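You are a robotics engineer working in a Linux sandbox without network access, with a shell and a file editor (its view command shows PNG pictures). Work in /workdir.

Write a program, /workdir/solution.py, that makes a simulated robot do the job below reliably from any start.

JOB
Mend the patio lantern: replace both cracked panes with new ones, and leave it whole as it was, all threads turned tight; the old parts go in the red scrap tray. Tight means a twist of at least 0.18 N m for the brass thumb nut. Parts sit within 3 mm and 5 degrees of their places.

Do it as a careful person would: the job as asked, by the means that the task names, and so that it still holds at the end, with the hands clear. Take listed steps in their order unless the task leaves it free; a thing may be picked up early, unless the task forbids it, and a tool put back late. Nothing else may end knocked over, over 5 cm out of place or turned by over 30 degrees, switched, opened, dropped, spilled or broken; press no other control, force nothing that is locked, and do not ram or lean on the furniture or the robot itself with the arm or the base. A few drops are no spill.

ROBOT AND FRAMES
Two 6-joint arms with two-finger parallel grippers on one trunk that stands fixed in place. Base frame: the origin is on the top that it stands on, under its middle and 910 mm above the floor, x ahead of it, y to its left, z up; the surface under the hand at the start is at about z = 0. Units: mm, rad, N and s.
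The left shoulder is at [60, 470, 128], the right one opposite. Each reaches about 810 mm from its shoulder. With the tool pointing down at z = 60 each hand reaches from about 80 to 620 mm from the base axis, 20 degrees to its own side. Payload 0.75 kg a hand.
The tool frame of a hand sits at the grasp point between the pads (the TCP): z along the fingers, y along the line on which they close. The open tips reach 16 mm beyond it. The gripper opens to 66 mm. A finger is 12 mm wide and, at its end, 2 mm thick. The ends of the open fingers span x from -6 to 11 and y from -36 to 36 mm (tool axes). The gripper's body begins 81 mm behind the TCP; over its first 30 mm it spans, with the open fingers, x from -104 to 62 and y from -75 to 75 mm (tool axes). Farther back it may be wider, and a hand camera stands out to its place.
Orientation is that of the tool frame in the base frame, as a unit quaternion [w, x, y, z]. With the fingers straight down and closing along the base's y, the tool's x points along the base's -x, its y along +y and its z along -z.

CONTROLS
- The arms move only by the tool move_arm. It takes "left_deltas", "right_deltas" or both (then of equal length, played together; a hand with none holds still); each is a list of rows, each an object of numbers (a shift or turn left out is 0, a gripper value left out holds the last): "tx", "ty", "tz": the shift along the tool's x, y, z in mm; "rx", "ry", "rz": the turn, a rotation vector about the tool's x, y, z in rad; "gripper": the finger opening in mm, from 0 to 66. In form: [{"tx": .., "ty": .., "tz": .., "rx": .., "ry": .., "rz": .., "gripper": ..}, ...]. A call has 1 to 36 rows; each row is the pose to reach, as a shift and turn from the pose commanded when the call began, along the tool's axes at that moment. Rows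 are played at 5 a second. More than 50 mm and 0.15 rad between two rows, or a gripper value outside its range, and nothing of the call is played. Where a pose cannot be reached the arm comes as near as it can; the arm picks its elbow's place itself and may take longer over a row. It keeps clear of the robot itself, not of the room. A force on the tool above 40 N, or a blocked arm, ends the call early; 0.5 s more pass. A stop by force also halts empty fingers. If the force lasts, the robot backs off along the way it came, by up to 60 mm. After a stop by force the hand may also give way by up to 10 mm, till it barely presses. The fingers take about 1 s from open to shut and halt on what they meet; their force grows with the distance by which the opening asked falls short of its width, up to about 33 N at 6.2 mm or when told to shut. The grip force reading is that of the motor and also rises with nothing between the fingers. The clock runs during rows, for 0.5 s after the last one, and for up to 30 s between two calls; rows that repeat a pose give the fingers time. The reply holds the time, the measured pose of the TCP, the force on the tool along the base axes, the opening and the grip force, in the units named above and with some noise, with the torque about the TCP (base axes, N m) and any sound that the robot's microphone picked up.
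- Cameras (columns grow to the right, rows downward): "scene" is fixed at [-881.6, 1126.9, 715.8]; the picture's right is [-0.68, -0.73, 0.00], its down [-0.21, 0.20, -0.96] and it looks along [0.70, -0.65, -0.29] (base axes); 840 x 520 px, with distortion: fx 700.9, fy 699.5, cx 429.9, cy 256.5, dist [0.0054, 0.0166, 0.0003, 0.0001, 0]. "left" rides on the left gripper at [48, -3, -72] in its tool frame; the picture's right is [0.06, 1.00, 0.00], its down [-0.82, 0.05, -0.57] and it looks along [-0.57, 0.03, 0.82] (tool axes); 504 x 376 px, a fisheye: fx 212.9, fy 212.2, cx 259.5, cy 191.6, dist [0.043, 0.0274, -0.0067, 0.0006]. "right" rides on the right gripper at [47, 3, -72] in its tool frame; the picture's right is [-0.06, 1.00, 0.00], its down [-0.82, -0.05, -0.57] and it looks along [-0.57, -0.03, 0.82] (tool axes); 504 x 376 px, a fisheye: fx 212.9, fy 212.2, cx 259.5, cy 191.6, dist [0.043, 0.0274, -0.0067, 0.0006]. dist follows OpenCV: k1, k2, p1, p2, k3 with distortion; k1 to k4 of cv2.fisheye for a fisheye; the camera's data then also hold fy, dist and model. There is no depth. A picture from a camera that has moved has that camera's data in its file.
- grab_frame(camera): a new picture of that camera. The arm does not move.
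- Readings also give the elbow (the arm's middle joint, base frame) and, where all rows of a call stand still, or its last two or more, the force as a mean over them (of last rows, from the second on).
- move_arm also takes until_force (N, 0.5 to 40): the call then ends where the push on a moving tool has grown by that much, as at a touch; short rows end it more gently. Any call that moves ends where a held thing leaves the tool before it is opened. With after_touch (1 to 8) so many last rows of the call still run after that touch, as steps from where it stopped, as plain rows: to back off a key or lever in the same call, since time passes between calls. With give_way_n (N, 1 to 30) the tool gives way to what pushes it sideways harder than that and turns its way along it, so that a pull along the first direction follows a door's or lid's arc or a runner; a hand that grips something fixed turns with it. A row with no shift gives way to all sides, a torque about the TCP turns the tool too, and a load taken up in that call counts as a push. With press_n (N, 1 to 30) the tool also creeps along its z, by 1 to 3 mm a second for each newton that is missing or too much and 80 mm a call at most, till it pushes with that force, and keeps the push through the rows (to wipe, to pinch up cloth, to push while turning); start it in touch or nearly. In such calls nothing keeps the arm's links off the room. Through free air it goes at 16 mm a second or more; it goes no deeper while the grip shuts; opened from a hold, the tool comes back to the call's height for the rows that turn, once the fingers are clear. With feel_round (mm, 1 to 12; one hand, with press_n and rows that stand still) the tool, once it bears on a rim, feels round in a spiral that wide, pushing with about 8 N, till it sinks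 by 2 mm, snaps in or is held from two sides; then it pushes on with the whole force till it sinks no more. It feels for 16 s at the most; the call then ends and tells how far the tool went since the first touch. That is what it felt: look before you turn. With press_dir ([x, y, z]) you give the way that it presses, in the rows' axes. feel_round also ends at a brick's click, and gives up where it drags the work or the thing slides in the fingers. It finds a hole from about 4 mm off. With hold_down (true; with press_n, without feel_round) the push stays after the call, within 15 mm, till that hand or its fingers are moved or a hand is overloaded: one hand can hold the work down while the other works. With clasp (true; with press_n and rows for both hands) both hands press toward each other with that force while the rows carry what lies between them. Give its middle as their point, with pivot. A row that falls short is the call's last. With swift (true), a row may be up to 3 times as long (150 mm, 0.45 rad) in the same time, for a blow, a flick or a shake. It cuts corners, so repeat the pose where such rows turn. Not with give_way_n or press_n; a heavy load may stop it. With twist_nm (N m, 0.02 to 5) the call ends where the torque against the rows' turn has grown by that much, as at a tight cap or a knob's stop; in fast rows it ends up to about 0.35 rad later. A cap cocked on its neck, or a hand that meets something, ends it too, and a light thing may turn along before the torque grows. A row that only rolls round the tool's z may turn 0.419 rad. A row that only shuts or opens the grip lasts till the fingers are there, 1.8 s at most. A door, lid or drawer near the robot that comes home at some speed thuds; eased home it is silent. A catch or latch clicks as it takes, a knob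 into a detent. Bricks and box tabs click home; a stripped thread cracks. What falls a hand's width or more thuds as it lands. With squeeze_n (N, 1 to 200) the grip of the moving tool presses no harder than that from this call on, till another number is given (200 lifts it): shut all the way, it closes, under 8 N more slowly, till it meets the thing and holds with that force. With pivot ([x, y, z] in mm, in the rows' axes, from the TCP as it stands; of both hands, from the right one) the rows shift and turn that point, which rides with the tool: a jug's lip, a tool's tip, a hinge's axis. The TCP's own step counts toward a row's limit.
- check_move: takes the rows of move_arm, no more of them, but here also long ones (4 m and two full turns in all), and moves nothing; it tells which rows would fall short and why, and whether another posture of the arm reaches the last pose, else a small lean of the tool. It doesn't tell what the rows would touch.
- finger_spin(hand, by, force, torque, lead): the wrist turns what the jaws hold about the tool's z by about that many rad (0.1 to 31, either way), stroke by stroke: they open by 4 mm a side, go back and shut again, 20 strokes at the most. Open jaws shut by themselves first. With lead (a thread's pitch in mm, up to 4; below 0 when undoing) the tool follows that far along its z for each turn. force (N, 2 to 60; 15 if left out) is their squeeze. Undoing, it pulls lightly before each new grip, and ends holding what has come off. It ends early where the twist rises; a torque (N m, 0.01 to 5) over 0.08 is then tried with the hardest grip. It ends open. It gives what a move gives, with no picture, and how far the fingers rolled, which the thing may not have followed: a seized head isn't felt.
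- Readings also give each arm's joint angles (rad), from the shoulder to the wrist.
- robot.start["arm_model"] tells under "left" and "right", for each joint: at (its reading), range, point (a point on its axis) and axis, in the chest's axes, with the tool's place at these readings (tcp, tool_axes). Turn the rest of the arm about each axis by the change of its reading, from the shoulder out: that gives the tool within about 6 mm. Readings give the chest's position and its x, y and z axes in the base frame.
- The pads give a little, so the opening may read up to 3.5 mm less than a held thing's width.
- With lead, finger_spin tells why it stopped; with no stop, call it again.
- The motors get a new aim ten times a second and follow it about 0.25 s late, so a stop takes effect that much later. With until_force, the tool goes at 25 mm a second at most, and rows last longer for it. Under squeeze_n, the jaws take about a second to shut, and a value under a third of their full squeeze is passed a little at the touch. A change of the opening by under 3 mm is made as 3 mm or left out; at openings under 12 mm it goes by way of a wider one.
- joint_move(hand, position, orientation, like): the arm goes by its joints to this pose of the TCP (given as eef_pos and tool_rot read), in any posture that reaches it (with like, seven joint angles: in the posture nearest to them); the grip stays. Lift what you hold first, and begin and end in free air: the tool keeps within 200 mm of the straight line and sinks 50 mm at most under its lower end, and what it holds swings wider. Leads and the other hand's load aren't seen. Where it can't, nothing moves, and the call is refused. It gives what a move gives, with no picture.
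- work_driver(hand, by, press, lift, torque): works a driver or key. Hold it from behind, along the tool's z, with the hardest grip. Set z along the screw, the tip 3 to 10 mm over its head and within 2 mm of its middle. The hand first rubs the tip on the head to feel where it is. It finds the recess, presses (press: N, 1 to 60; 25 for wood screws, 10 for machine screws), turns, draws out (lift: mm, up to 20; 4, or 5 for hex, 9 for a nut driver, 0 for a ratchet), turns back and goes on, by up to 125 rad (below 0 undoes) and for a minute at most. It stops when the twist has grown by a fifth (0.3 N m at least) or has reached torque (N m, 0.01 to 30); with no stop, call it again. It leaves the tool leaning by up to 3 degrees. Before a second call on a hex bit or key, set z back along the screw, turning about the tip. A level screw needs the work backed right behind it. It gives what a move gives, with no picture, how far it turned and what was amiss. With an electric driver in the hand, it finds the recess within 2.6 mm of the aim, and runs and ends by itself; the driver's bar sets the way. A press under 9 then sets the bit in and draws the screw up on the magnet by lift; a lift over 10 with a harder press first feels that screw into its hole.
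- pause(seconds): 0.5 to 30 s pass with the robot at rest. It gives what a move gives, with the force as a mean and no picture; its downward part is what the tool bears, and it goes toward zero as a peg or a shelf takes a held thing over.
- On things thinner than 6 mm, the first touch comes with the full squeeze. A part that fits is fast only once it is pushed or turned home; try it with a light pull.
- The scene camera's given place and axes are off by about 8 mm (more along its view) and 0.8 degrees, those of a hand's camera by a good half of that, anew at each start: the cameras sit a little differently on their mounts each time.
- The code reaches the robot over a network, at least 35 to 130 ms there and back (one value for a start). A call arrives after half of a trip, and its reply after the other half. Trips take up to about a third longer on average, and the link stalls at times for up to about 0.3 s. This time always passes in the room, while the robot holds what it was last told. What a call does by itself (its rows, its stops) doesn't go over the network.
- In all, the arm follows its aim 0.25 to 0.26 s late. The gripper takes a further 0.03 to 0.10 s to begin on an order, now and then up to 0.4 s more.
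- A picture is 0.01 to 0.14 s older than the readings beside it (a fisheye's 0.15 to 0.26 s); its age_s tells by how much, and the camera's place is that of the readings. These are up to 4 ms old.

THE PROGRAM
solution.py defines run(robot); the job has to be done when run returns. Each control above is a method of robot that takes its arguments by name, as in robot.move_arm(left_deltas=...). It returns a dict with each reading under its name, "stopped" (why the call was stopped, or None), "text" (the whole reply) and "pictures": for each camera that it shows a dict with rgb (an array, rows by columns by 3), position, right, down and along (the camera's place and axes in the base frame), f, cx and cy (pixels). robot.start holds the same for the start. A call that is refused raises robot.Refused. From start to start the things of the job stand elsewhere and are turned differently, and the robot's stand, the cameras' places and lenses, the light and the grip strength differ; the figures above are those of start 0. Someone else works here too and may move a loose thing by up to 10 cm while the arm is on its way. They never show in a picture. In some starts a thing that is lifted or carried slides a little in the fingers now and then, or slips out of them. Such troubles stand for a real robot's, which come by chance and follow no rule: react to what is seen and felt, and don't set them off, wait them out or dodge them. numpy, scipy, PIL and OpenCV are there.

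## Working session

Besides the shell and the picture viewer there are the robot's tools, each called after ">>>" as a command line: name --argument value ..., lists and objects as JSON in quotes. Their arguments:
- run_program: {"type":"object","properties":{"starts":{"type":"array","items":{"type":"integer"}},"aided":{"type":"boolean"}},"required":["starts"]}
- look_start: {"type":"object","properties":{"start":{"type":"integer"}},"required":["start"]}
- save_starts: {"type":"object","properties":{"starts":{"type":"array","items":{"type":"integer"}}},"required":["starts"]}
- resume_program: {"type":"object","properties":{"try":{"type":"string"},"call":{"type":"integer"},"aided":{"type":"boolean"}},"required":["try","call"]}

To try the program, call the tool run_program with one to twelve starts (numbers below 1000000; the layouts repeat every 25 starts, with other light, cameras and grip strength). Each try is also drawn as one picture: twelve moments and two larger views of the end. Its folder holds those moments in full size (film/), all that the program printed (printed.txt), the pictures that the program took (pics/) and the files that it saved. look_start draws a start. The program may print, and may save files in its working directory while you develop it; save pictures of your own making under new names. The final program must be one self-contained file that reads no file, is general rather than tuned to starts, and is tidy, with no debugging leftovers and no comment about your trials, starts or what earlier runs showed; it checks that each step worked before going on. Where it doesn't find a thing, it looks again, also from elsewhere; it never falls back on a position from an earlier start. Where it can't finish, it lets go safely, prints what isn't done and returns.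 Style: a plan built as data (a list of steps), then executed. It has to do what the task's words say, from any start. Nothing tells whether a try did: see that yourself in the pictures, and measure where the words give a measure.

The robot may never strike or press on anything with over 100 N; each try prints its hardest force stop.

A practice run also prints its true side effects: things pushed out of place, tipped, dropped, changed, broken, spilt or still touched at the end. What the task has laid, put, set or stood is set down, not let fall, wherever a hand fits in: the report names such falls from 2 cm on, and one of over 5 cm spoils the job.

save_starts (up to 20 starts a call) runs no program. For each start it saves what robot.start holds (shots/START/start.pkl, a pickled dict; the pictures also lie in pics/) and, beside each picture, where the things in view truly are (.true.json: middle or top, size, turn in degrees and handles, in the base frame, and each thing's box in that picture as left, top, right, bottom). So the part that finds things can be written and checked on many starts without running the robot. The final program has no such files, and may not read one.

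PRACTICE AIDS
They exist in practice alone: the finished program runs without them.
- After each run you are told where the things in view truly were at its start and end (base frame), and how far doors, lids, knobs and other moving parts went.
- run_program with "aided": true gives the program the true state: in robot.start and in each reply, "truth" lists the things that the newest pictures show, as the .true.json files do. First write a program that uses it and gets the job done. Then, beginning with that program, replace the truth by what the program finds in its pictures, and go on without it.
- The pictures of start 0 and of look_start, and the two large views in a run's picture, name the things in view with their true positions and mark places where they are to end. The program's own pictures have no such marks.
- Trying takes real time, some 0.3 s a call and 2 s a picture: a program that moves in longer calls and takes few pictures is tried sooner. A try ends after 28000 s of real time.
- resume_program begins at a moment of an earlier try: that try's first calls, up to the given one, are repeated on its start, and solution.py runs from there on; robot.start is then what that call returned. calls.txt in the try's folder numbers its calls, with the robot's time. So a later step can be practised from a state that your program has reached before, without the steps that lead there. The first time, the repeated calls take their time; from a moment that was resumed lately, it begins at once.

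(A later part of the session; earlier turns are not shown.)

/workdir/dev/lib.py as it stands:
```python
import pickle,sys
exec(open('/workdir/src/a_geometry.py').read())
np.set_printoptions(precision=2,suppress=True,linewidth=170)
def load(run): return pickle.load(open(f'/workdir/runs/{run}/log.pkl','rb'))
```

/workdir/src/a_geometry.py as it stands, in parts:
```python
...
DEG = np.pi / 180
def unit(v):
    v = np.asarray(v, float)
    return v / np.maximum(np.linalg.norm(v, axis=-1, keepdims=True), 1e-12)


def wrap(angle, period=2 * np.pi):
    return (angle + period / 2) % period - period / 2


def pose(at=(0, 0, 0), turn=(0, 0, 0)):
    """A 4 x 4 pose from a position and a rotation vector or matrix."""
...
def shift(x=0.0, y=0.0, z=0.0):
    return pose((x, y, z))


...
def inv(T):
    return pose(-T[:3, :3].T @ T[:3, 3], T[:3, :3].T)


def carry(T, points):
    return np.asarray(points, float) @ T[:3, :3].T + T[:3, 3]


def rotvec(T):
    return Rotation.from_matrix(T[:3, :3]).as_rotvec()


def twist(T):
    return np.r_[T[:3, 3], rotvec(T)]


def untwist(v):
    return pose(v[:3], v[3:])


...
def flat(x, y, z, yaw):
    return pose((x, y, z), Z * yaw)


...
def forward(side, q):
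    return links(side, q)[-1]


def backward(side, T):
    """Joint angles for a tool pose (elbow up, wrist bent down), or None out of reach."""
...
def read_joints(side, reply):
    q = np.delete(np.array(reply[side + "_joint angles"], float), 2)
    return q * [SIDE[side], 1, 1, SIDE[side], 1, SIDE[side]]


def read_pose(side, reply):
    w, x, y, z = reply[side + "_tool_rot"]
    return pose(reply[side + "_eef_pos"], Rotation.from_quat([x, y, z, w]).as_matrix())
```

```bash
cd /workdir; cat runs/006_start18/out.txt; grep -v '^right' runs/006_start7/out.txt | cut -c1-150
```

```text
left 300 200 1.3 every row is in reach
left 300 200 1.36 left hand would fall short: row 3 (row 3: the arm would meet the robot's body; short by 8.0 mm and 0.035 rad; no clear posture reaches the last pose from here; it does with the tool turned by [-0.052, 0.262, 0.0] rad about the base axes)
left 300 200 1.45 left hand would fall short: row 3 (row 3: the arm would meet the robot's body; short by 35.0 mm and 0.122 rad; no clear posture reaches the last pose from here; it does with the tool turned by [-0.035, 0.262, 0.0] rad about the base axes)
left 300 200 1.57 left hand would fall short: row 3 (row 3: the arm would meet the robot's body; short by 72.0 mm and 0.227 rad; no clear posture reaches the last pose from here; it does with the tool turned by [0.0, 0.524, 0.0] rad about the base axes)
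left 300 200 1.7 left hand would fall short: row 3 (row 3: the arm would meet the robot's body; short by 108.0 mm and 0.367 rad; no clear posture reaches the last pose from here)
left 300 200 1.85 left hand would fall short: row 3 (row 3: the arm would meet the robot's body; short by 153.0 mm and 0.506 rad; no clear posture reaches the last pose from here)
left 300 200 2.0 left hand would fall short: row 3 (row 3: the arm would meet the robot's body; short by 197.0 mm and 0.681 rad; no clear posture reaches the last pose from here)
left 300 200 2.4 left hand would fall short: row 2, 3 (row 2: the arm would meet the robot's body; short by 81.0 mm and 0.279 rad; no clear posture reaches the last pose from here)
left 300 200 -1.3 left hand would fall short: row 3 (row 3: the arm would meet the robot's body; short by 48.0 mm and 0.157 rad; no clear posture reaches the last pose from here; it does with the tool turned by [0.07, 0.244, 0.0] rad about the base axes)
left 300 200 -1.5 left hand would fall short: row 3 (row 3: the arm would meet the robot's body; short by 107.0 mm and 0.349 rad; no clear posture reaches the last pose from here)
left 300 200 -2 left hand would fall short: row 2, 3 (row 2: the arm would meet the robot's body; short by 59.0 mm and 0.209 rad; no clear posture reaches the last pose from here)
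right 300 200 1.3 every row is in reach
right 300 200 1.36 right hand would fall short: row 3 (row 3: the arm would meet the robot's body; short by 8.0 mm and 0.035 rad; no clear posture reaches the last pose from here; it does with the tool turned by [-0.14, 0.227, 0.0] rad about the base axes)
right 300 200 1.45 right hand would fall short: row 3 (row 3: the arm would meet the robot's body; short by 35.0 mm and 0.122 rad; no clear posture reaches the last pose from here; it does with the tool turned by [0.035, 0.262, 0.0] rad about the base axes)
right 300 200 1.57 right hand would fall short: row 3 (row 3: the arm would meet the robot's body; short by 71.0 mm and 0.227 rad; no clear posture reaches the last pose from here; it does with the tool turned by [0.0, 0.524, 0.0] rad about the base axes)
right 300 200 1.7 right hand would fall short: row 3 (row 3: the arm would meet the robot's body; short by 109.0 mm and 0.367 rad; no clear posture reaches the last pose from here)
right 300 200 1.85 right hand would fall short: row 3 (row 3: the arm would meet the robot's body; short by 152.0 mm and 0.506 rad; no clear posture reaches the last pose from here)
right 300 200 2.0 right hand would fall short: row 3 (row 3: the arm would meet the robot's body; short by 197.0 mm and 0.681 rad; no clear posture reaches the last pose from here)
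right 300 200 2.4 right hand would fall short: row 2, 3 (row 2: the arm would meet the robot's body; short by 81.0 mm and 0.279 rad; no clear posture reaches the last pose from here)
right 300 200 -1.3 right hand would fall short: row 3 (row 3: the arm would meet the robot's body; short by 48.0 mm and 0.157 rad; no clear posture reaches the last pose from here; it does with the tool turned by [-0.07, 0.244, 0.0] rad about the base axes)
right 300 200 -1.5 right hand would fall short: row 3 (row 3: the arm would meet the robot's body; short by 108.0 mm and 0.349 rad; no clear posture reaches the last pose from here)
right 300 200 -2 right hand would fall short: row 2, 3 (row 2: the arm would meet the robot's body; short by 59.0 mm and 0.209 rad; no clear posture reaches the last pose from here)
1.3 [1.293, -0.145, 0.0, 1.403, 0.0, 1.892, 0.002] [141.9, 182.2, 326.2] None
1.57 refused it found no way there; nothing moved
1.8 refused it found no way there; nothing moved
2.0 refused it found no way there; nothing moved
left 300 200 1.3 every row is in reach
left 300 200 1.36 left hand would fall short: row 3 (row 3: the arm would meet the robot's body; short by 8.0 mm and 0.035 rad; no clear posture reach
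left 300 200 1.45 left hand would fall short: row 3 (row 3: the arm would meet the robot's body; short by 35.0 mm and 0.122 rad; no clear posture reac
left 300 200 1.57 left hand would fall short: row 3 (row 3: the arm would meet the robot's body; short by 71.0 mm and 0.227 rad; no clear posture reac
left 300 200 1.7 left hand would fall short: row 3 (row 3: the arm would meet the robot's body; short by 109.0 mm and 0.367 rad; no clear posture reac
left 300 200 1.85 left hand would fall short: row 3 (row 3: the arm would meet the robot's body; short by 152.0 mm and 0.506 rad; no clear posture rea
left 300 200 2.0 left hand would fall short: row 3 (row 3: the arm would meet the robot's body; short by 197.0 mm and 0.681 rad; no clear posture reac
left 300 200 2.4 left hand would fall short: row 2, 3 (row 2: the arm would meet the robot's body; short by 81.0 mm and 0.279 rad; no clear posture re
left 300 200 -1.3 left hand would fall short: row 3 (row 3: the arm would meet the robot's body; short by 48.0 mm and 0.157 rad; no clear posture reac
left 300 200 -1.5 left hand would fall short: row 3 (row 3: the arm would meet the robot's body; short by 109.0 mm and 0.367 rad; no clear posture rea
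left 300 200 -2 left hand would fall short: row 2, 3 (row 2: the arm would meet the robot's body; short by 59.0 mm and 0.209 rad; no clear posture rea
1.3 [1.3, -0.147, 0.0, 1.405, -0.003, 1.899, 0.003] [139.9, 183.2, 325.9] None
1.57 refused it found no way there; nothing moved
1.8 refused it found no way there; nothing moved
2.0 refused it found no way there; nothing moved
```

```bash
cd /workdir; cat > src/b_vision.py <<'E'

# ------------------------------------------------------------------ pictures

class View:
    """One picture with its lens model, white-balanced on the table top."""

    def __init__(self, picture):
        rgb = picture["rgb"].astype(np.float32)
        total = rgb.sum(axis=2)
        grey = (np.ptp(rgb, axis=2) < 0.12 * total) & (total > np.percentile(total, 60))
        white = np.median(rgb[grey], axis=0) if grey.sum() > 500 else np.full(3, 180.0)
        self.rgb = rgb / white.astype(np.float32)
        self.size = np.array(rgb.shape[1::-1])
        self.focal = np.array([picture["f"], picture.get("fy", picture["f"])])
        self.centre = np.array([picture["cx"], picture["cy"]])
        self.dist = np.array(picture["dist"], float)
        self.fisheye = picture["model"] == "fisheye"
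        axes = np.c_[picture["right"], picture["down"], picture["along"]]
        self.read = pose(picture["position"], Rotation.from_matrix(axes).as_matrix())

    def _radius(self, angle):
        k = self.dist
        if self.fisheye:
            s = angle ** 2
            return angle * (1 + s * (k[0] + s * (k[1] + s * (k[2] + s * k[3]))))
        t = np.tan(np.minimum(angle, 1.2))
        return t * (1 + t ** 2 * (k[0] + t ** 2 * k[1]))

    def project(self, points):
        across = np.maximum(np.hypot(points[..., 0], points[..., 1]), 1e-9)
        scale = self._radius(np.arctan2(across, points[..., 2])) / across
        return self.centre + self.focal * points[..., :2] * scale[..., None]

    def rays(self, pixels):
        offset = (np.asarray(pixels, float) - self.centre) / self.focal
        angles = np.linspace(0, 1.6 if self.fisheye else 1.2, 1500)
        angle = np.interp(np.linalg.norm(offset, axis=-1), self._radius(angles), angles)[..., None]
        return np.concatenate([unit(offset) * np.sin(angle), np.cos(angle)], axis=-1)

    def inside(self, pixels, margin=2):
        ok = np.all((pixels >= margin) & (pixels <= self.size - 1 - margin), axis=-1)
        if self.fisheye:
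            ok &= np.linalg.norm(pixels - self.centre, axis=-1) < 250 - margin
        return ok

    def colours(self, pixels):
        where = [pixels[..., 1], pixels[..., 0]]
        return np.stack([ndimage.map_coordinates(self.rgb[..., c], where, order=1, mode="nearest")
                         for c in range(3)], axis=-1)


def ramp(value, low, high):
    return np.clip((value - low) / (high - low), 0, 1)


def likeness(material, rgb):
    """How much a white-balanced colour looks like a material, from 0 to 1."""
    total = rgb.sum(axis=-1) + 0.08
    r, g, b = np.moveaxis(rgb, -1, 0) / total
    if material == "blue":
        return ramp(b - r, 0.04, 0.26)
    if material == "glass":
        return ramp(b - r, 0.01, 0.09)
    if material == "brass":
        return ramp(np.minimum(r, 1.2 * g) - b, 0.08, 0.30)
    if material == "copper":
        return ramp(r - b, 0.08, 0.30) * ramp(g - b, -0.02, 0.04)
    if material == "wood":
        return ramp(r - b, 0.10, 0.26) * ramp(g - b, 0.03, 0.09)
    if material == "red":
        return ramp(r - g, 0.15, 0.45) * ramp(g - b, 0.10, 0.05)
    return ramp(total, 1.2, 0.7) * ramp(np.ptp(rgb, axis=-1), 0.20, 0.10)


# -------------------------------------------------------------- solid models

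class Box:
    def __init__(self, material, low, high, bevel=0.0, traced=True):
        self.material, self.bevel, self.traced = material, bevel, traced
        self.low, self.high = np.array(low, float), np.array(high, float)

    def hit(self, eye, rays):
        rays = np.where(np.abs(rays) < 1e-9, 1e-9, rays)
        a, b = (self.low - eye) / rays, (self.high - eye) / rays
        near, far = np.minimum(a, b).max(axis=-1), np.maximum(a, b).min(axis=-1)
        return np.where((near < far) & (near > 0), near, np.inf)

    def outline(self, eye, step):
        """Points on the silhouette, their tangents and a direction that leads outward."""
        ends = (self.low + self.bevel, self.high - self.bevel)
        for along in range(3):
            i, j = (along + 1) % 3, (along + 2) % 3
            for si in (0, 1):
                for sj in (0, 1):
                    corner, out = np.zeros(3), np.zeros(3)
                    corner[i], corner[j] = ends[si][i], ends[sj][j]
                    out[i], out[j] = 2 * si - 1, 2 * sj - 1
                    facing = (eye - corner) * out
                    if facing[i] * facing[j] > 0:
                        continue
                    first, last = ends[0][along], ends[1][along]
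                    count = int((last - first) / step)
                    points = np.tile(corner, (count, 1))
                    points[:, along] = first + (np.arange(count) + 0.5) * (last - first) / max(count, 1)
                    yield points, np.eye(3)[along], out, self.bevel


class Drum:
    def __init__(self, material, centre, radius, bottom, top, traced=True):
        self.material, self.radius, self.traced = material, radius, traced
        self.centre, self.bottom, self.top = np.array([*centre, 0.0]), bottom, top

    def hit(self, eye, rays):
        eye = eye - self.centre
        a = np.maximum((rays[..., :2] ** 2).sum(axis=-1), 1e-12)
        b = rays[..., :2] @ eye[:2]
        room = b ** 2 - a * (eye[:2] @ eye[:2] - self.radius ** 2)
        root = np.sqrt(np.maximum(room, 0))
        rise = np.where(np.abs(rays[..., 2]) < 1e-9, 1e-9, rays[..., 2])
        c, d = (self.bottom - eye[2]) / rise, (self.top - eye[2]) / rise
        near = np.maximum((-b - root) / a, np.minimum(c, d))
        far = np.minimum((-b + root) / a, np.maximum(c, d))
        return np.where((room > 0) & (near < far) & (near > 0), near, np.inf)

    def outline(self, eye, step):
        angles = np.linspace(0, 2 * np.pi, max(int(2 * np.pi * self.radius / step), 12), endpoint=False)
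        out = np.c_[np.cos(angles), np.sin(angles), np.zeros(len(angles))]
        rim = self.centre + self.radius * out
        for height, up in ((self.top, 1), (self.bottom, -1)):
            keep = np.sum((eye - rim) * out, axis=1) * (eye[2] - height) * up < 0
            yield rim[keep] + Z * height, np.cross(Z, out[keep]), out[keep] + Z * up, 0.0
        if np.hypot(*(eye - self.centre)[:2]) > 1.5 * self.radius:
            heights = np.arange(self.bottom + step / 2, self.top, step)
            for sign in (-1, 1):
                yield self.centre + np.outer(heights, Z), Z, sign * np.cross(Z, eye - self.centre), self.radius


def cast(bodies, rays):
    """Distance to, and material of, the first solid along camera rays; bodies are (pose in camera, solids)."""
    depth = np.full(rays.shape[:-1], np.inf)
    material = np.full(rays.shape[:-1], "", dtype="U6")
    for T, solids in bodies:
        eye, local = inv(T)[:3, 3], rays @ T[:3, :3]
        for solid in solids:
            distance = solid.hit(eye, local)
            nearer = distance < depth
            depth[nearer], material[nearer] = distance[nearer], solid.material
    return depth, material


class Outline:
    """The visible outline of a body where it stands out against another material."""

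    def __init__(self, view, T, solids, others=(), spacing=3.0):
        eye = inv(T)[:3, 3]
        points, tangents, outward, materials = [], [], [], []
        for solid in (s for s in solids if s.traced):
            middle = ((solid.low + solid.high) / 2 if isinstance(solid, Box) else solid.centre + Z * solid.top)
            step = spacing * np.linalg.norm(middle - eye) / view.focal[0]
            for p, tangent, out, radius in solid.outline(eye, step):
                tangent = np.broadcast_to(tangent, p.shape)
                normal = unit(np.cross(tangent, p - eye))
                normal *= np.sign(np.sum(normal * out, axis=-1))[:, None]
                points.append(p + radius * normal)
                tangents.append(tangent)
                outward.append(normal)
                materials += [solid.material] * len(p)
        points, tangents, outward = (np.concatenate(a) for a in (points, tangents, outward))
        materials = np.array(materials)
        seen = carry(T, points)
        pixels = view.project(seen)
        along = unit(view.project(carry(T, points + 0.2 * tangents)) - pixels)
        normals = along[:, ::-1] * [1, -1]
        normals *= np.sign(np.sum(normals * (view.project(carry(T, points + 0.2 * outward)) - pixels), axis=1))[:, None]
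        probes = pixels[:, None] + np.array([-1.2, 1.5, 3.0])[:, None] * normals[:, None]
        depth, found = cast([(T, solids), *others], view.rays(probes))
        distance = np.linalg.norm(seen, axis=1)
        keep = (view.inside(pixels, 4) & (seen[:, 2] > 0) & (found[:, 0] == materials)
                & np.all(found[:, 1:] != materials[:, None], axis=1)
                & (depth.min(axis=1) > distance - 12) & (depth[:, 1] > distance - 3))
        self.view, self.points, self.materials = view, points[keep], materials[keep]
        self.pixels, self.normals = pixels[keep], normals[keep]

    def measure(self, reach):
        """Find each edge in the picture within reach pixels; keeps those that were found."""
        steps = np.arange(-reach - 3, reach + 3.1, 0.5)
        where = self.pixels[:, None] + steps[:, None] * self.normals[:, None]
        profile = self.view.colours(where)
        like = np.zeros(profile.shape[:2])
        for material in set(self.materials):
            mine = self.materials == material
            like[mine] = likeness(material, profile[mine])
        blocked = ~self.view.inside(where) | ((likeness("black", profile) > 0.5) & (self.materials != "black")[:, None])
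        drop = like[:, 3:-9] - like[:, 9:-3]
        drop[blocked[:, :-12] | blocked[:, 12:] | blocked[:, 9:-3] | blocked[:, 3:-9]] = 0
        best = np.argmax(drop * np.exp(-0.5 * (steps[6:-6] / (reach + 1)) ** 2), axis=1)
        rows = np.arange(len(best))
        offset = steps[6:-6][best] if len(best) else np.zeros(0)
        for _ in range(2):
            near = offset[:, None] + np.arange(-2, 2.1, 0.5)
            strip = self.view.colours(self.pixels[:, None] + near[..., None] * self.normals[:, None])
            contrast = strip[:, 0] - strip[:, -1]
            share = np.sum((strip - strip[:, -1:]) * contrast[:, None], axis=2)
            share /= np.sum(contrast ** 2, axis=1)[:, None] + 1e-6
            offset = offset + np.clip(0.5 * (share.sum(axis=1) - 0.5) - 2, -1.5, 1.5)
        self.wanted = int(np.sum(~blocked[:, len(steps) // 2 - 6:len(steps) // 2 + 7].any(axis=1)))
        keep = drop[rows, best] > 0.35
        self.points, self.materials, self.normals = self.points[keep], self.materials[keep], self.normals[keep]
        self.pixels = self.pixels[keep] + offset[keep, None] * self.normals
        return self

    def misfit(self, T):
        return np.sum((self.view.project(carry(T, self.points)) - self.pixels) * self.normals, axis=1)


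def robust_solve(misfit, x, spread, scale, rounds=4):
    """Gauss-Newton with Cauchy weights; x is held near zero with the given spread."""
    for _ in range(rounds):
        error = misfit(x)
        steps = 1e-3 * spread
        J = np.stack([(misfit(x + h * e) - error) / h for h, e in zip(steps, np.eye(len(x)))], axis=1)
        weight = 1 / (1 + (error / scale) ** 2) / max(scale, 0.6) ** 2
        information = J.T @ (weight[:, None] * J) + np.diag(spread ** -2.0)
        x = x - np.linalg.solve(information, J.T @ (weight * error) + x / spread ** 2)
    return x, information
E
cat > dev/vis.py <<'E'
exec(open('/workdir/dev/lib.py').read())
exec(open('/workdir/src/b_vision.py').read())
def draw(view,outs,scale=3,crop=None,extra=()):
    im=np.clip(view.rgb[...,::-1]*190,0,255).astype(np.uint8)
    im=cv2.resize(im,None,fx=scale,fy=scale,interpolation=cv2.INTER_CUBIC)
    P=lambda p:tuple(int(v) for v in np.round(((p+0.5)*scale-0.5)*16))
    for o,T in outs:
        e=o.misfit(T)
        for p,r in zip(view.project(carry(T,o.points)),e):
            cv2.circle(im,P(p),20,(0,255,0) if abs(r)<0.5 else (0,255,255) if abs(r)<1 else (0,0,255),-1,cv2.LINE_AA,4)
    for p in extra: cv2.circle(im,P(p),20,(255,0,255),-1,cv2.LINE_AA,4)
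    if crop: im=im[int(crop[1]*scale):int(crop[3]*scale),int(crop[0]*scale):int(crop[2]*scale)]
    return im
def grid(ims,cols,out='/workdir/dev/m.png'):
    ims=list(ims)
    while len(ims)%cols: ims.append(ims[0]*0)
    cv2.imwrite(out,np.vstack([np.hstack(ims[i:i+cols]) for i in range(0,len(ims),cols)]))
def frames(C):
    "(index, side, picture, last reading)"
    last=None
    for i,(n,k,r) in enumerate(C):
        if 'left_eef_pos' in r: last=r
        if n=='grab_frame': yield i,k['camera'],r['pictures'][k['camera']],last
def true_thing(C,name):
    return [flat(t['centre'][0],t['centre'][1],0,t['yaw']*DEG) for t in C[0][2]['truth'] if t['name']==name]
def pnp(view,T,solids,others=(),reaches=(25,15,8,4,2.5,2),pivot=(0,0,150)):
    P=pose(pivot); T0=T; x=np.zeros(6)
    place=lambda x:T0@P@untwist(x)@inv(P)
    for reach in reaches:
        o=Outline(view,place(x),solids,others).measure(reach)
        if len(o.points)<10: return None,o,None
        x,info=robust_solve(lambda x:o.misfit(place(x)),x,np.array([30,30,30,.15,.15,.15]),max(reach/5,0.4))
    return place(x),o,info
E
cat > dev/t1.py <<'E'
exec(open('/workdir/dev/vis.py').read())
CLOSED=[Box('blue',(-70,-70,0),(70,70,28),2),Box('blue',(-60,-60,28),(60,60,153),traced=False),Box('blue',(-74,-74,153),(74,74,157)),Drum('blue',(0,0),17,157,210)]+[Drum('brass',(s*52.5,s*52.5),13,162,174) for s in (1,-1)]
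if __name__=='__main__':
  C=load('004_start1'); L=true_thing(C,'patio lantern')[0]; ims=[]
  for i,side,pic,r in frames(C):
    if r[side+'_eef_pos'][2]<200: continue
    v=View(pic); T,o,info=pnp(v,inv(v.read)@L,CLOSED)
    if T is None: print(i,'fail'); continue
    e=o.misfit(T); Ct=L@inv(T); tool=read_pose(side,r); true=Ct@inv(v.read)@tool
    print(i,side,len(e),o.wanted,round(np.median(abs(e)),2),true[:3,3]-tool[:3,3],rotvec(true@inv(tool))/DEG,read_joints(side,r))
    ims.append(draw(v,[(o,T)],2,(90,0,420,230)))
  grid(ims[:9],3)
E
time python3 dev/t1.py
```

```text
26 left 192 185 0.13 [2.54 5.53 5.82] [ 1.13  0.34 -2.1 ] [-1.28  0.19  1.1  -0.12  1.57 -0.02]
29 left 212 201 0.18 [2.27 4.48 6.58] [ 1.11  0.33 -2.16] [-1.34  0.23  1.07 -0.07  1.62  0.93]
32 left 179 164 0.14 [2.06 5.61 6.32] [ 1.36  0.33 -2.1 ] [-1.22  0.02  1.31 -0.14  1.45 -0.4 ]
35 left 198 196 0.1 [1.26 5.46 6.38] [ 1.01  0.69 -2.03] [-1.25  0.15  1.23 -0.06  1.55 -1.7 ]
38 left 200 198 0.11 [1.1  5.26 5.67] [ 1.35  0.84 -1.84] [-1.34  0.15  1.28  0.08  1.49 -1.62]
41 left 202 200 0.13 [1.17 4.93 6.02] [ 1.56  0.85 -1.83] [-1.34  0.14  1.28  0.08  1.48 -1.6 ]
44 left 206 203 0.17 [1.45 7.   4.38] [ 1.3   0.59 -1.71] [-1.34 -0.13  1.71  0.07  1.11 -2.18]
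47 left 189 173 0.14 [2.6  5.21 6.97] [ 1.31  0.43 -2.13] [-1.21  0.13  1.15 -0.14  1.57 -0.36]
50 left 185 181 0.13 [1.35 5.09 6.14] [ 1.49  0.58 -1.93] [-1.27  0.13  1.26 -0.03  1.48 -1.14]
53 left 215 199 0.16 [2.08 5.8  5.8 ] [ 1.39  0.33 -1.98] [-1.31  0.09  1.31 -0.02  1.41 -0.11]
56 left 215 205 0.14 [2.05 5.38 6.32] [ 1.    0.72 -2.07] [-1.17  0.14  1.36 -0.18  1.39 -1.42]
59 left 192 189 0.13 [1.26 5.8  5.78] [ 1.29  0.65 -1.89] [-1.29 -0.01  1.46 -0.    1.35 -1.88]
62 left 177 157 0.16 [2.78 4.35 7.3 ] [ 0.6   1.   -2.23] [-1.17  0.25  1.06 -0.2   1.74 -2.61]
65 left 176 155 0.12 [2.17 3.65 7.66] [ 0.82  0.89 -2.28] [-1.21  0.25  1.03 -0.15  1.76 -3.05]
68 left 204 188 0.14 [0.61 5.45 6.4 ] [ 0.85  0.56 -2.06] [-1.3   0.14  1.2  -0.01  1.61 -2.53]
72 left 191 176 0.1 [0.89 5.62 6.47] [ 0.97  0.22 -2.04] [-1.24 -0.04  1.52 -0.13  1.32 -3.06]
99 right 177 156 0.17 [ 2.09  1.08 -0.76] [ 0.06  2.97 -3.78] [ 1.34  0.07  1.2  -0.12  1.72  0.59]
102 right 196 189 0.21 [-5.52 -0.75  5.12] [-0.85  2.96 -3.56] [ 1.06  0.18  1.2   0.33  1.72 -0.72]
105 right 158 144 0.13 [-2.76  1.18  2.23] [-0.41  2.89 -3.74] [ 1.17  0.15  1.2   0.13  1.69 -0.11]
108 right 124 119 0.09 [ 6.43 -1.32  2.46] [-0.93  2.98 -3.73] [0.98 0.08 1.36 0.29 1.66 1.58]
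112 right 163 147 0.15 [-5.85 -2.26  3.86] [-0.77  2.84 -3.53] [ 1.14  0.16  1.13  0.21  1.78 -0.84]
115 right 143 140 0.18 [-4.16 -9.6   3.16] [-0.79  2.63 -3.47] [ 1.11  0.16  1.09  0.24  1.88 -1.96]
119 right 185 166 0.15 [-1.69  2.22  2.46] [-0.24  3.34 -3.55] [ 1.14 -0.04  1.35  0.14  1.59  0.06]
123 right 121 114 0.08 [ 7.75 -5.47  0.12] [-0.37  2.29 -3.8 ] [ 1.33  0.14  1.06 -0.12  1.9   2.22]
127 right 201 177 0.19 [-0.23  1.97  0.53] [-0.25  3.08 -4.02] [ 1.26  0.06  1.34 -0.01  1.56  0.31]
130 right 164 151 0.14 [-5.71 -5.21  0.57] [-0.54  2.64 -3.71] [ 1.32  0.16  1.11 -0.01  1.8  -1.03]
134 right 192 179 0.12 [3.54 1.12 0.39] [ 0.02  3.3  -3.72] [ 1.3  -0.08  1.37 -0.07  1.59  0.88]
137 right 179 167 0.14 [-2.71  1.23  0.45] [-0.33  2.93 -3.75] [ 1.28  0.08  1.22 -0.01  1.69 -0.04]
140 right 200 184 0.14 [-3.74 -0.29 -0.55] [-0.32  2.94 -3.95] [ 1.33  0.08  1.26 -0.07  1.65 -0.28]
143 right 191 171 0.12 [ 1.74  1.15 -0.85] [-0.02  2.79 -3.83] [ 1.3   0.17  1.14 -0.07  1.76  0.47]
146 right 169 156 0.13 [-2.4   2.05  3.81] [-0.68  2.94 -3.64] [ 1.08  0.14  1.2   0.24  1.7  -0.08]
150 right 151 148 0.11 [ 8.36 -3.16  0.43] [-0.52  3.1  -4.25] [ 1.23  0.12  1.3  -0.04  1.7   1.8 ]
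real	0m5.233s
user	0m5.035s
sys	0m0.382s
```

View /workdir/dev/m.png

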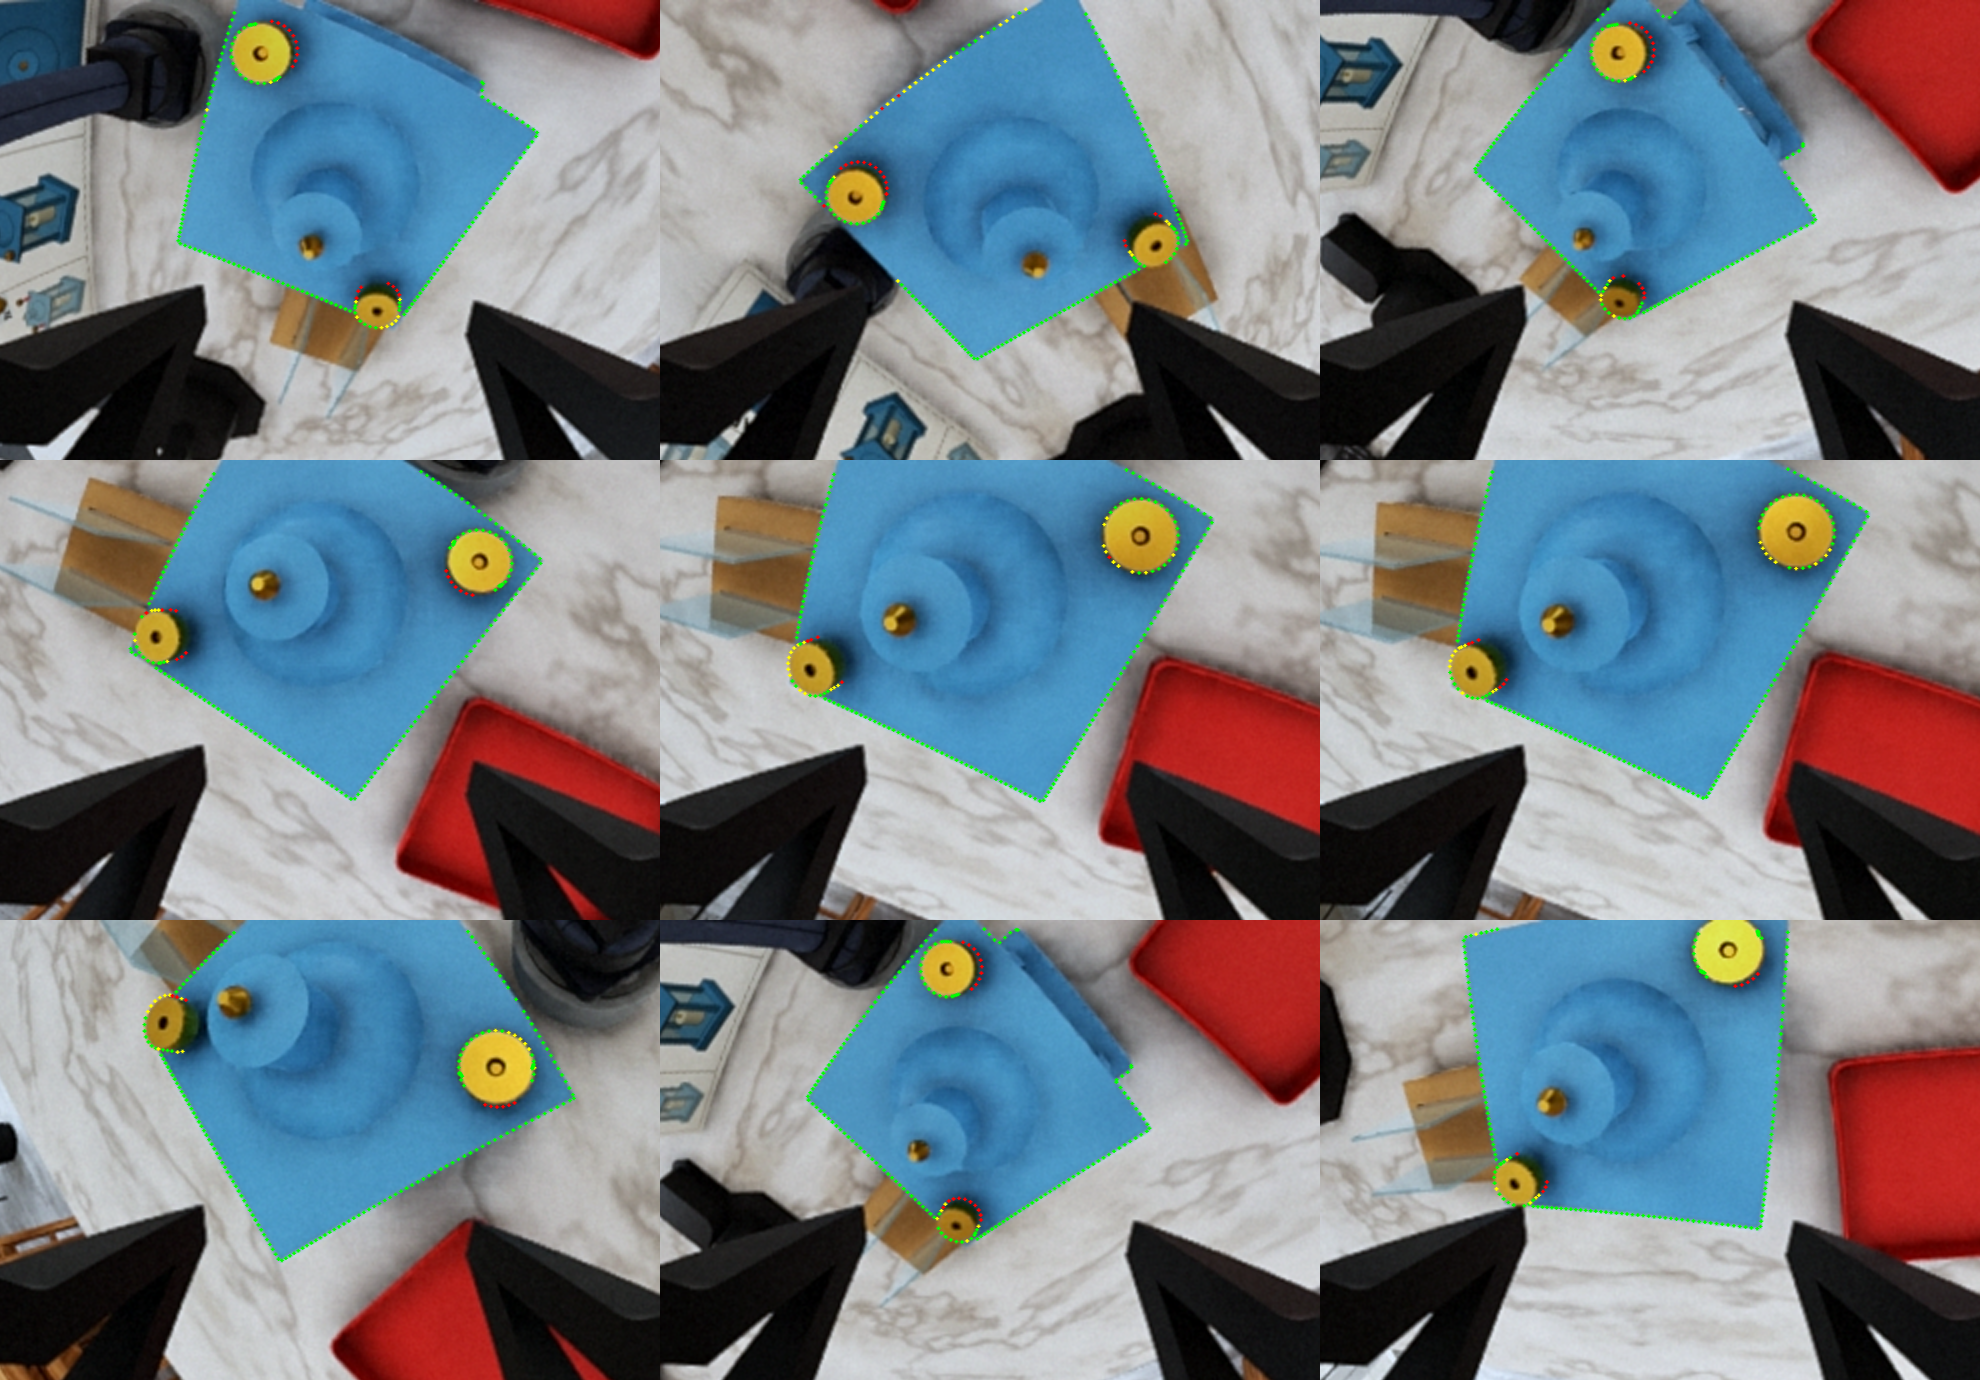

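```bash
cd /workdir; cat > dev/t2.py <<'E'
exec(open('/workdir/dev/vis.py').read())
from scipy.optimize import least_squares
CLOSED=[Box('blue',(-70,-70,0),(70,70,28),2),Box('blue',(-60,-60,28),(60,60,153),traced=False),Box('blue',(-74,-74,153),(74,74,157)),Drum('blue',(0,0),17,157,210,traced=False)]+[Drum('brass',(s*52.5,s*52.5),13,173.9,174) for s in (1,-1)]+[Drum('knurl',(s*52.5,s*52.5),12.9,162,173.9,traced=False) for s in (1,-1)]
D={}
for run in ('004_start1','004_start10','004_start13'):
  C=load(run); L=true_thing(C,'patio lantern')[0]
  for i,side,pic,r in frames(C):
    if r[side+'_eef_pos'][2]<200: continue
    v=View(pic); T,o,info=pnp(v,inv(v.read)@L,CLOSED)
    if T is None: continue
    e=o.misfit(T)
    if len(e)<90 or np.median(abs(e))>0.3: print('bad',run,i,len(e)); continue
    D.setdefault((run,side),[]).append(dict(i=i,T=T,info=info,read=v.read,tool=read_pose(side,r),q=read_joints(side,r),L=L,o=o,force=r[side+'_contact_force']))
for k in D:
  for d in D[k]: d['o'].view.rgb=None
pickle.dump(D,open('/workdir/dev/D.pkl','wb'))
for k in D:
    M=np.array([twist(inv(d['tool'])@d['read']) for d in D[k]]); print(k,len(M),M.mean(0)[:3],np.round(M.mean(0)[3:],4).tolist(),M.std(0)*[1,1,1,1000,1000,1000])
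E
python3 dev/t2.py
cat > dev/t3.py <<'E'
exec(open('/workdir/dev/vis.py').read())
from scipy.optimize import least_squares
D=pickle.load(open('/workdir/dev/D.pkl','rb'))
for (run,side),ds in D.items():
    M=untwist(np.mean([twist(inv(d['tool'])@d['read']) for d in ds],0))
    for d in ds:
        d['q2']=backward(side,d['read']@inv(M)); d['q2']=d['q']+wrap(d['q2']-d['q'])
    P=shift(0,0,160)
    def res(x):
        out=[]
        for d in ds:
            cam=forward(side,d['q2']+x[:6])@M@untwist(x[6:12])
            L=d['L']@flat(x[12],x[13],0,x[14])
            out.append(twist(inv(inv(cam)@L@P)@d['T']@P)*[1,1,1,57.3,57.3,57.3])
        return np.array(out)
    sp=np.r_[[.05]*6,[4]*3,[.01]*3,.3,.3,.005]
    s=least_squares(lambda x:np.r_[(res(x)/[.3,.3,.3,.15,.15,.15]).ravel(),x/sp],np.zeros(15))
    print(run,side,'dq',s.x[:6]/DEG,'mount',s.x[6:9],s.x[9:12]/DEG,'rms',res(s.x).std(0))
E
python3 dev/t3.py
```

```text
('004_start1', 'left') 16 [ 47.46  -2.96 -71.57] [-0.4899, -0.4619, 1.4591] [0.29 0.17 0.16 1.5  1.43 0.79]
('004_start1', 'right') 16 [ 47.64   3.12 -71.38] [-0.4686, -0.498, 1.5735] [0.39 0.32 0.21 1.88 1.57 0.89]
('004_start10', 'left') 16 [ 47.46  -3.   -71.57] [-0.4913, -0.461, 1.4589] [0.18 0.2  0.15 1.38 1.56 1.02]
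('004_start10', 'right') 16 [ 47.05   3.04 -71.28] [-0.4687, -0.4987, 1.5728] [0.44 0.48 0.2  1.49 0.97 0.85]
('004_start13', 'left') 16 [ 47.59  -2.97 -71.55] [-0.4912, -0.4612, 1.4588] [0.14 0.15 0.13 1.47 1.21 0.77]
('004_start13', 'right') 16 [ 47.34   2.56 -71.45] [-0.4687, -0.4973, 1.5737] [0.32 0.41 0.15 1.07 1.18 0.76]
004_start1 left dq [ 0.7   0.35 -0.23 -0.85  1.25  1.93] mount [ 0.05  5.32 -6.93] [0.13 0.11 0.17] rms [0.19 0.12 0.24 0.1  0.1  0.06]
004_start1 right dq [-1.34 -0.14  0.07  2.25  1.23  3.46] mount [5.31 3.13 2.55] [-0.08  0.    0.06] rms [0.17 0.23 0.29 0.25 0.17 0.07]
004_start10 left dq [-0.21  0.05  0.2  -0.49 -1.06  0.02] mount [-3.1   2.19 -6.72] [-0.03  0.12  0.15] rms [0.14 0.11 0.24 0.15 0.13 0.09]
004_start10 right dq [ 1.34  0.46 -0.34 -0.96 -1.78 -2.22] mount [ 0.4  -0.4  -5.31] [-0.19  0.12 -0.03] rms [0.26 0.2  0.34 0.24 0.2  0.14]
004_start13 left dq [-0.38  0.45 -0.7   1.29  0.6  -0.2 ] mount [-0.86 -0.13  0.26] [-0.64  0.21  0.16] rms [0.22 0.21 0.22 0.11 0.15 0.07]Traceback (most recent call last):
  File "/workdir/dev/t3.py", line 7, in <module>
    d['q2']=backward(side,d['read']@inv(M)); d['q2']=d['q']+wrap(d['q2']-d['q'])
                                                                 ~~~~~~~^~~~~~~
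TypeError: unsupported operand type(s) for -: 'NoneType' and 'float'
```

```bash
cd /workdir; python3 - <<'E'
exec(open('/workdir/dev/vis.py').read())
C=load('004_start1'); ims=[]
for i,side,pic,r in frames(C):
    if r[side+'_eef_pos'][2]<200 and side=='left':
        print(i,r['left_opening'])
        im=(255*(pic['rgb'][...,::-1]/255.)**0.55).astype(np.uint8); ims.append(cv2.resize(im[120:376],None,fx=1.9,fy=1.9,interpolation=cv2.INTER_CUBIC))
grid(ims,2)
E
```

```text
6 66.0
9 50.0
12 35.0
15 20.1
18 10.0
21 0.0
```

View /workdir/dev/m.png

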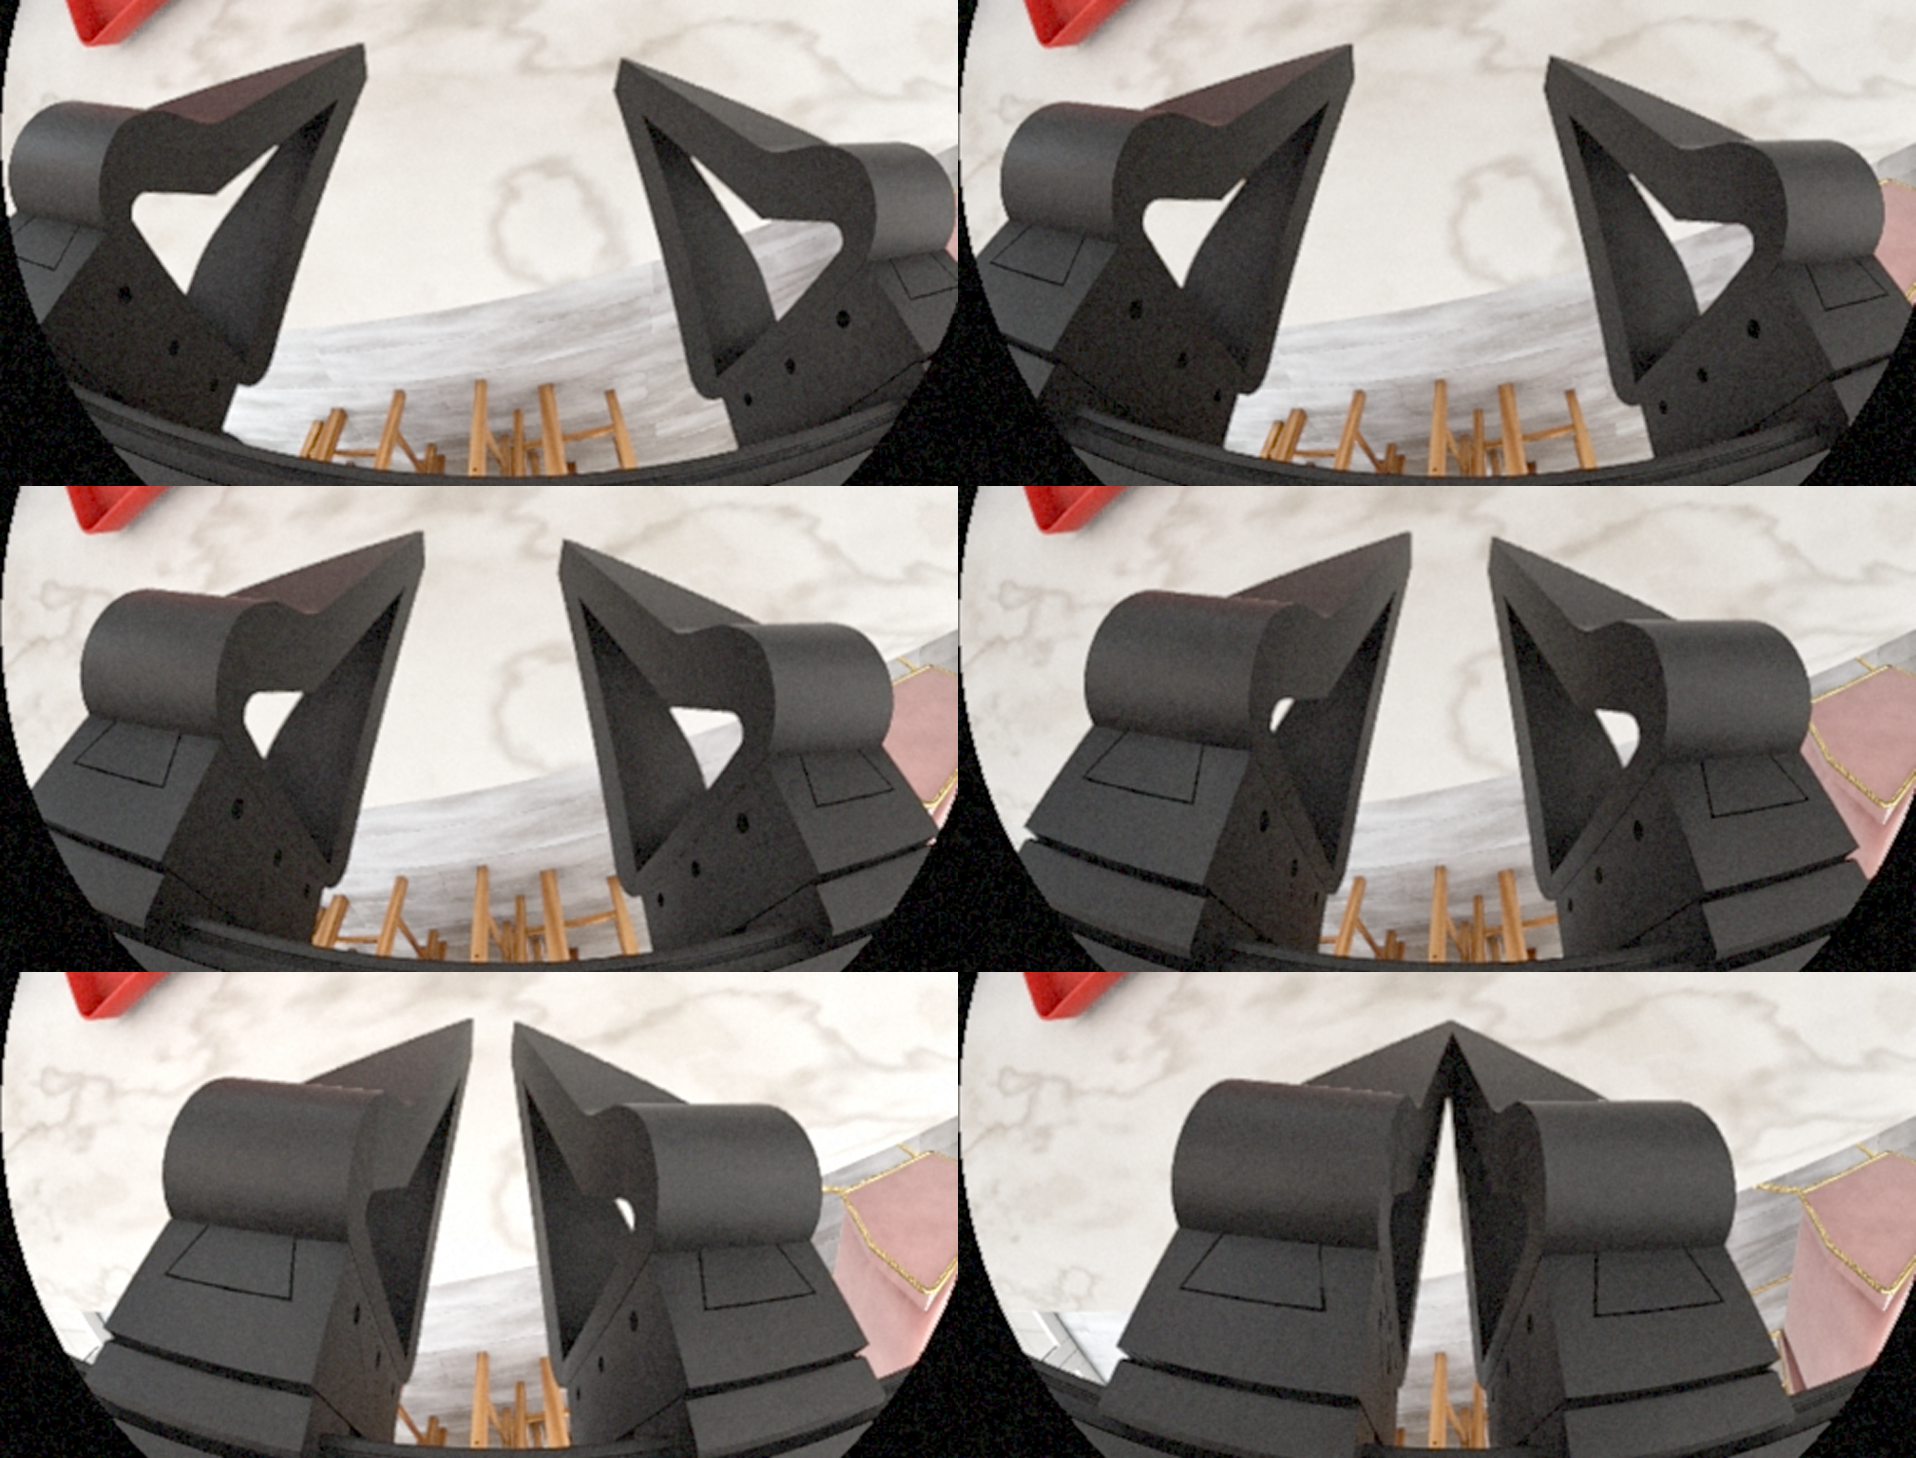

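```bash
cd /workdir; python3 - <<'E'
import re
s=open('src/b_vision.py').read()
a=s.index('class Outline:'); b=s.index('    def measure(self, reach):')
new='''class Edges:
    """Points of a model's edges, with the pixels where they are expected or were found."""

    def __init__(self, view, T, points, tangents, outward, materials):
        self.view, self.points, self.materials = view, points, np.asarray(materials)
        self.pixels = view.project(carry(T, points))
        across = unit(view.project(carry(T, points + 0.2 * tangents)) - self.pixels)[:, ::-1] * [1, -1]
        away = view.project(carry(T, points + 0.2 * outward)) - self.pixels
        self.normals = across * np.sign(np.sum(across * away, axis=1))[:, None]
        self.keep(view.inside(self.pixels, 4) & (carry(T, points)[:, 2] > 0))

    def keep(self, chosen):
        for name in ("points", "materials", "pixels", "normals"):
            setattr(self, name, getattr(self, name)[chosen])
        return self

'''
s=s[:a]+new+s[b:]
s=s.replace('''        keep = drop[rows, best] > 0.35
        self.points, self.materials, self.normals = self.points[keep], self.materials[keep], self.normals[keep]
        self.pixels = self.pixels[keep] + offset[keep, None] * self.normals
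        return self
''','''        self.pixels = self.pixels + offset[:, None] * self.normals
        return self.keep(drop[rows, best] > 0.35)
''')
s=s.replace('''def robust_solve(''','''def outline(view, T, solids, others=(), spacing=3.0):
    """The visible edges of a body where it stands out against another material."""
    eye = inv(T)[:3, 3]
    points, tangents, outward, materials = [], [], [], []
    for solid in (s for s in solids if s.traced):
        middle = (solid.low + solid.high) / 2 if isinstance(solid, Box) else solid.centre + Z * solid.top
        step = spacing * np.linalg.norm(middle - eye) / view.focal[0]
        for p, tangent, out, radius in solid.outline(eye, step):
            tangent = np.broadcast_to(tangent, p.shape)
            normal = unit(np.cross(tangent, p - eye))
            normal *= np.sign(np.sum(normal * out, axis=-1))[:, None]
            points.append(p + radius * normal)
            tangents.append(tangent)
            outward.append(normal)
            materials += [solid.material] * len(p)
    edges = Edges(view, T, *(np.concatenate(a) for a in (points, tangents, outward)), materials)
    probes = edges.pixels[:, None] + np.array([-1.2, 1.5, 3.0])[:, None] * edges.normals[:, None]
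    depth, found = cast([(T, solids), *others], view.rays(probes))
    distance = np.linalg.norm(carry(T, edges.points), axis=1)
    return edges.keep((found[:, 0] == edges.materials) & np.all(found[:, 1:] != edges.materials[:, None], axis=1)
                      & (depth.min(axis=1) > distance - 12) & (depth[:, 1] > distance - 5))


def robust_solve(''')
open('src/b_vision.py','w').write(s)
E
sed -i 's/Outline(/outline(/' dev/vis.py
cat > dev/t4.py <<'E'
exec(open('/workdir/dev/vis.py').read())
C=load('004_start1'); fr=[(pic,r) for i,side,pic,r in frames(C) if r[side+'_eef_pos'][2]<200 and side=='left']
M=pose((47.5,-2.97,-71.55),(-0.4908,-0.4614,1.459))@untwist(np.r_[0.05,5.32,-6.93,0,0,0])
v=View(fr[0][0])
pts={'P1':[(362,43),(622,58),(452,46),(534,51)],'P2':[(367,75),(614,90),(453,79),(530,84)],'P3':[(268,372),(697,385),(385,394),(582,399)],
 'A':[(150,108),(835,143),(267,111),(720,134)],'K1':[(70,102),(905,143),(195,104),(800,136)]}
for k,p in pts.items():
    A=np.zeros((3,3)); b=np.zeros(3)
    for (u,w),o,sg in zip(p,(66,66,20,20),(-1,1,-1,1)):
        d=M[:3,:3]@v.rays(np.array([(u+.5)/1.9-.5,(w+.5)/1.9-.5+120])); c=M[:3,3].copy()
        d[1]*=sg; c[1]=c[1]*sg-o/2
        Pm=np.eye(3)-np.outer(d,d); A+=Pm; b+=Pm@c
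    print(k,np.linalg.solve(A,b))
E
python3 dev/t4.py
```

```text
P1 [ 8.    0.41 13.97]
P2 [-1.54  0.22 14.26]
P3 [-26.16   7.44 -55.9 ]
A [ 19.14  21.72 -37.17]
K1 [ 26.05  25.24 -46.89]
```

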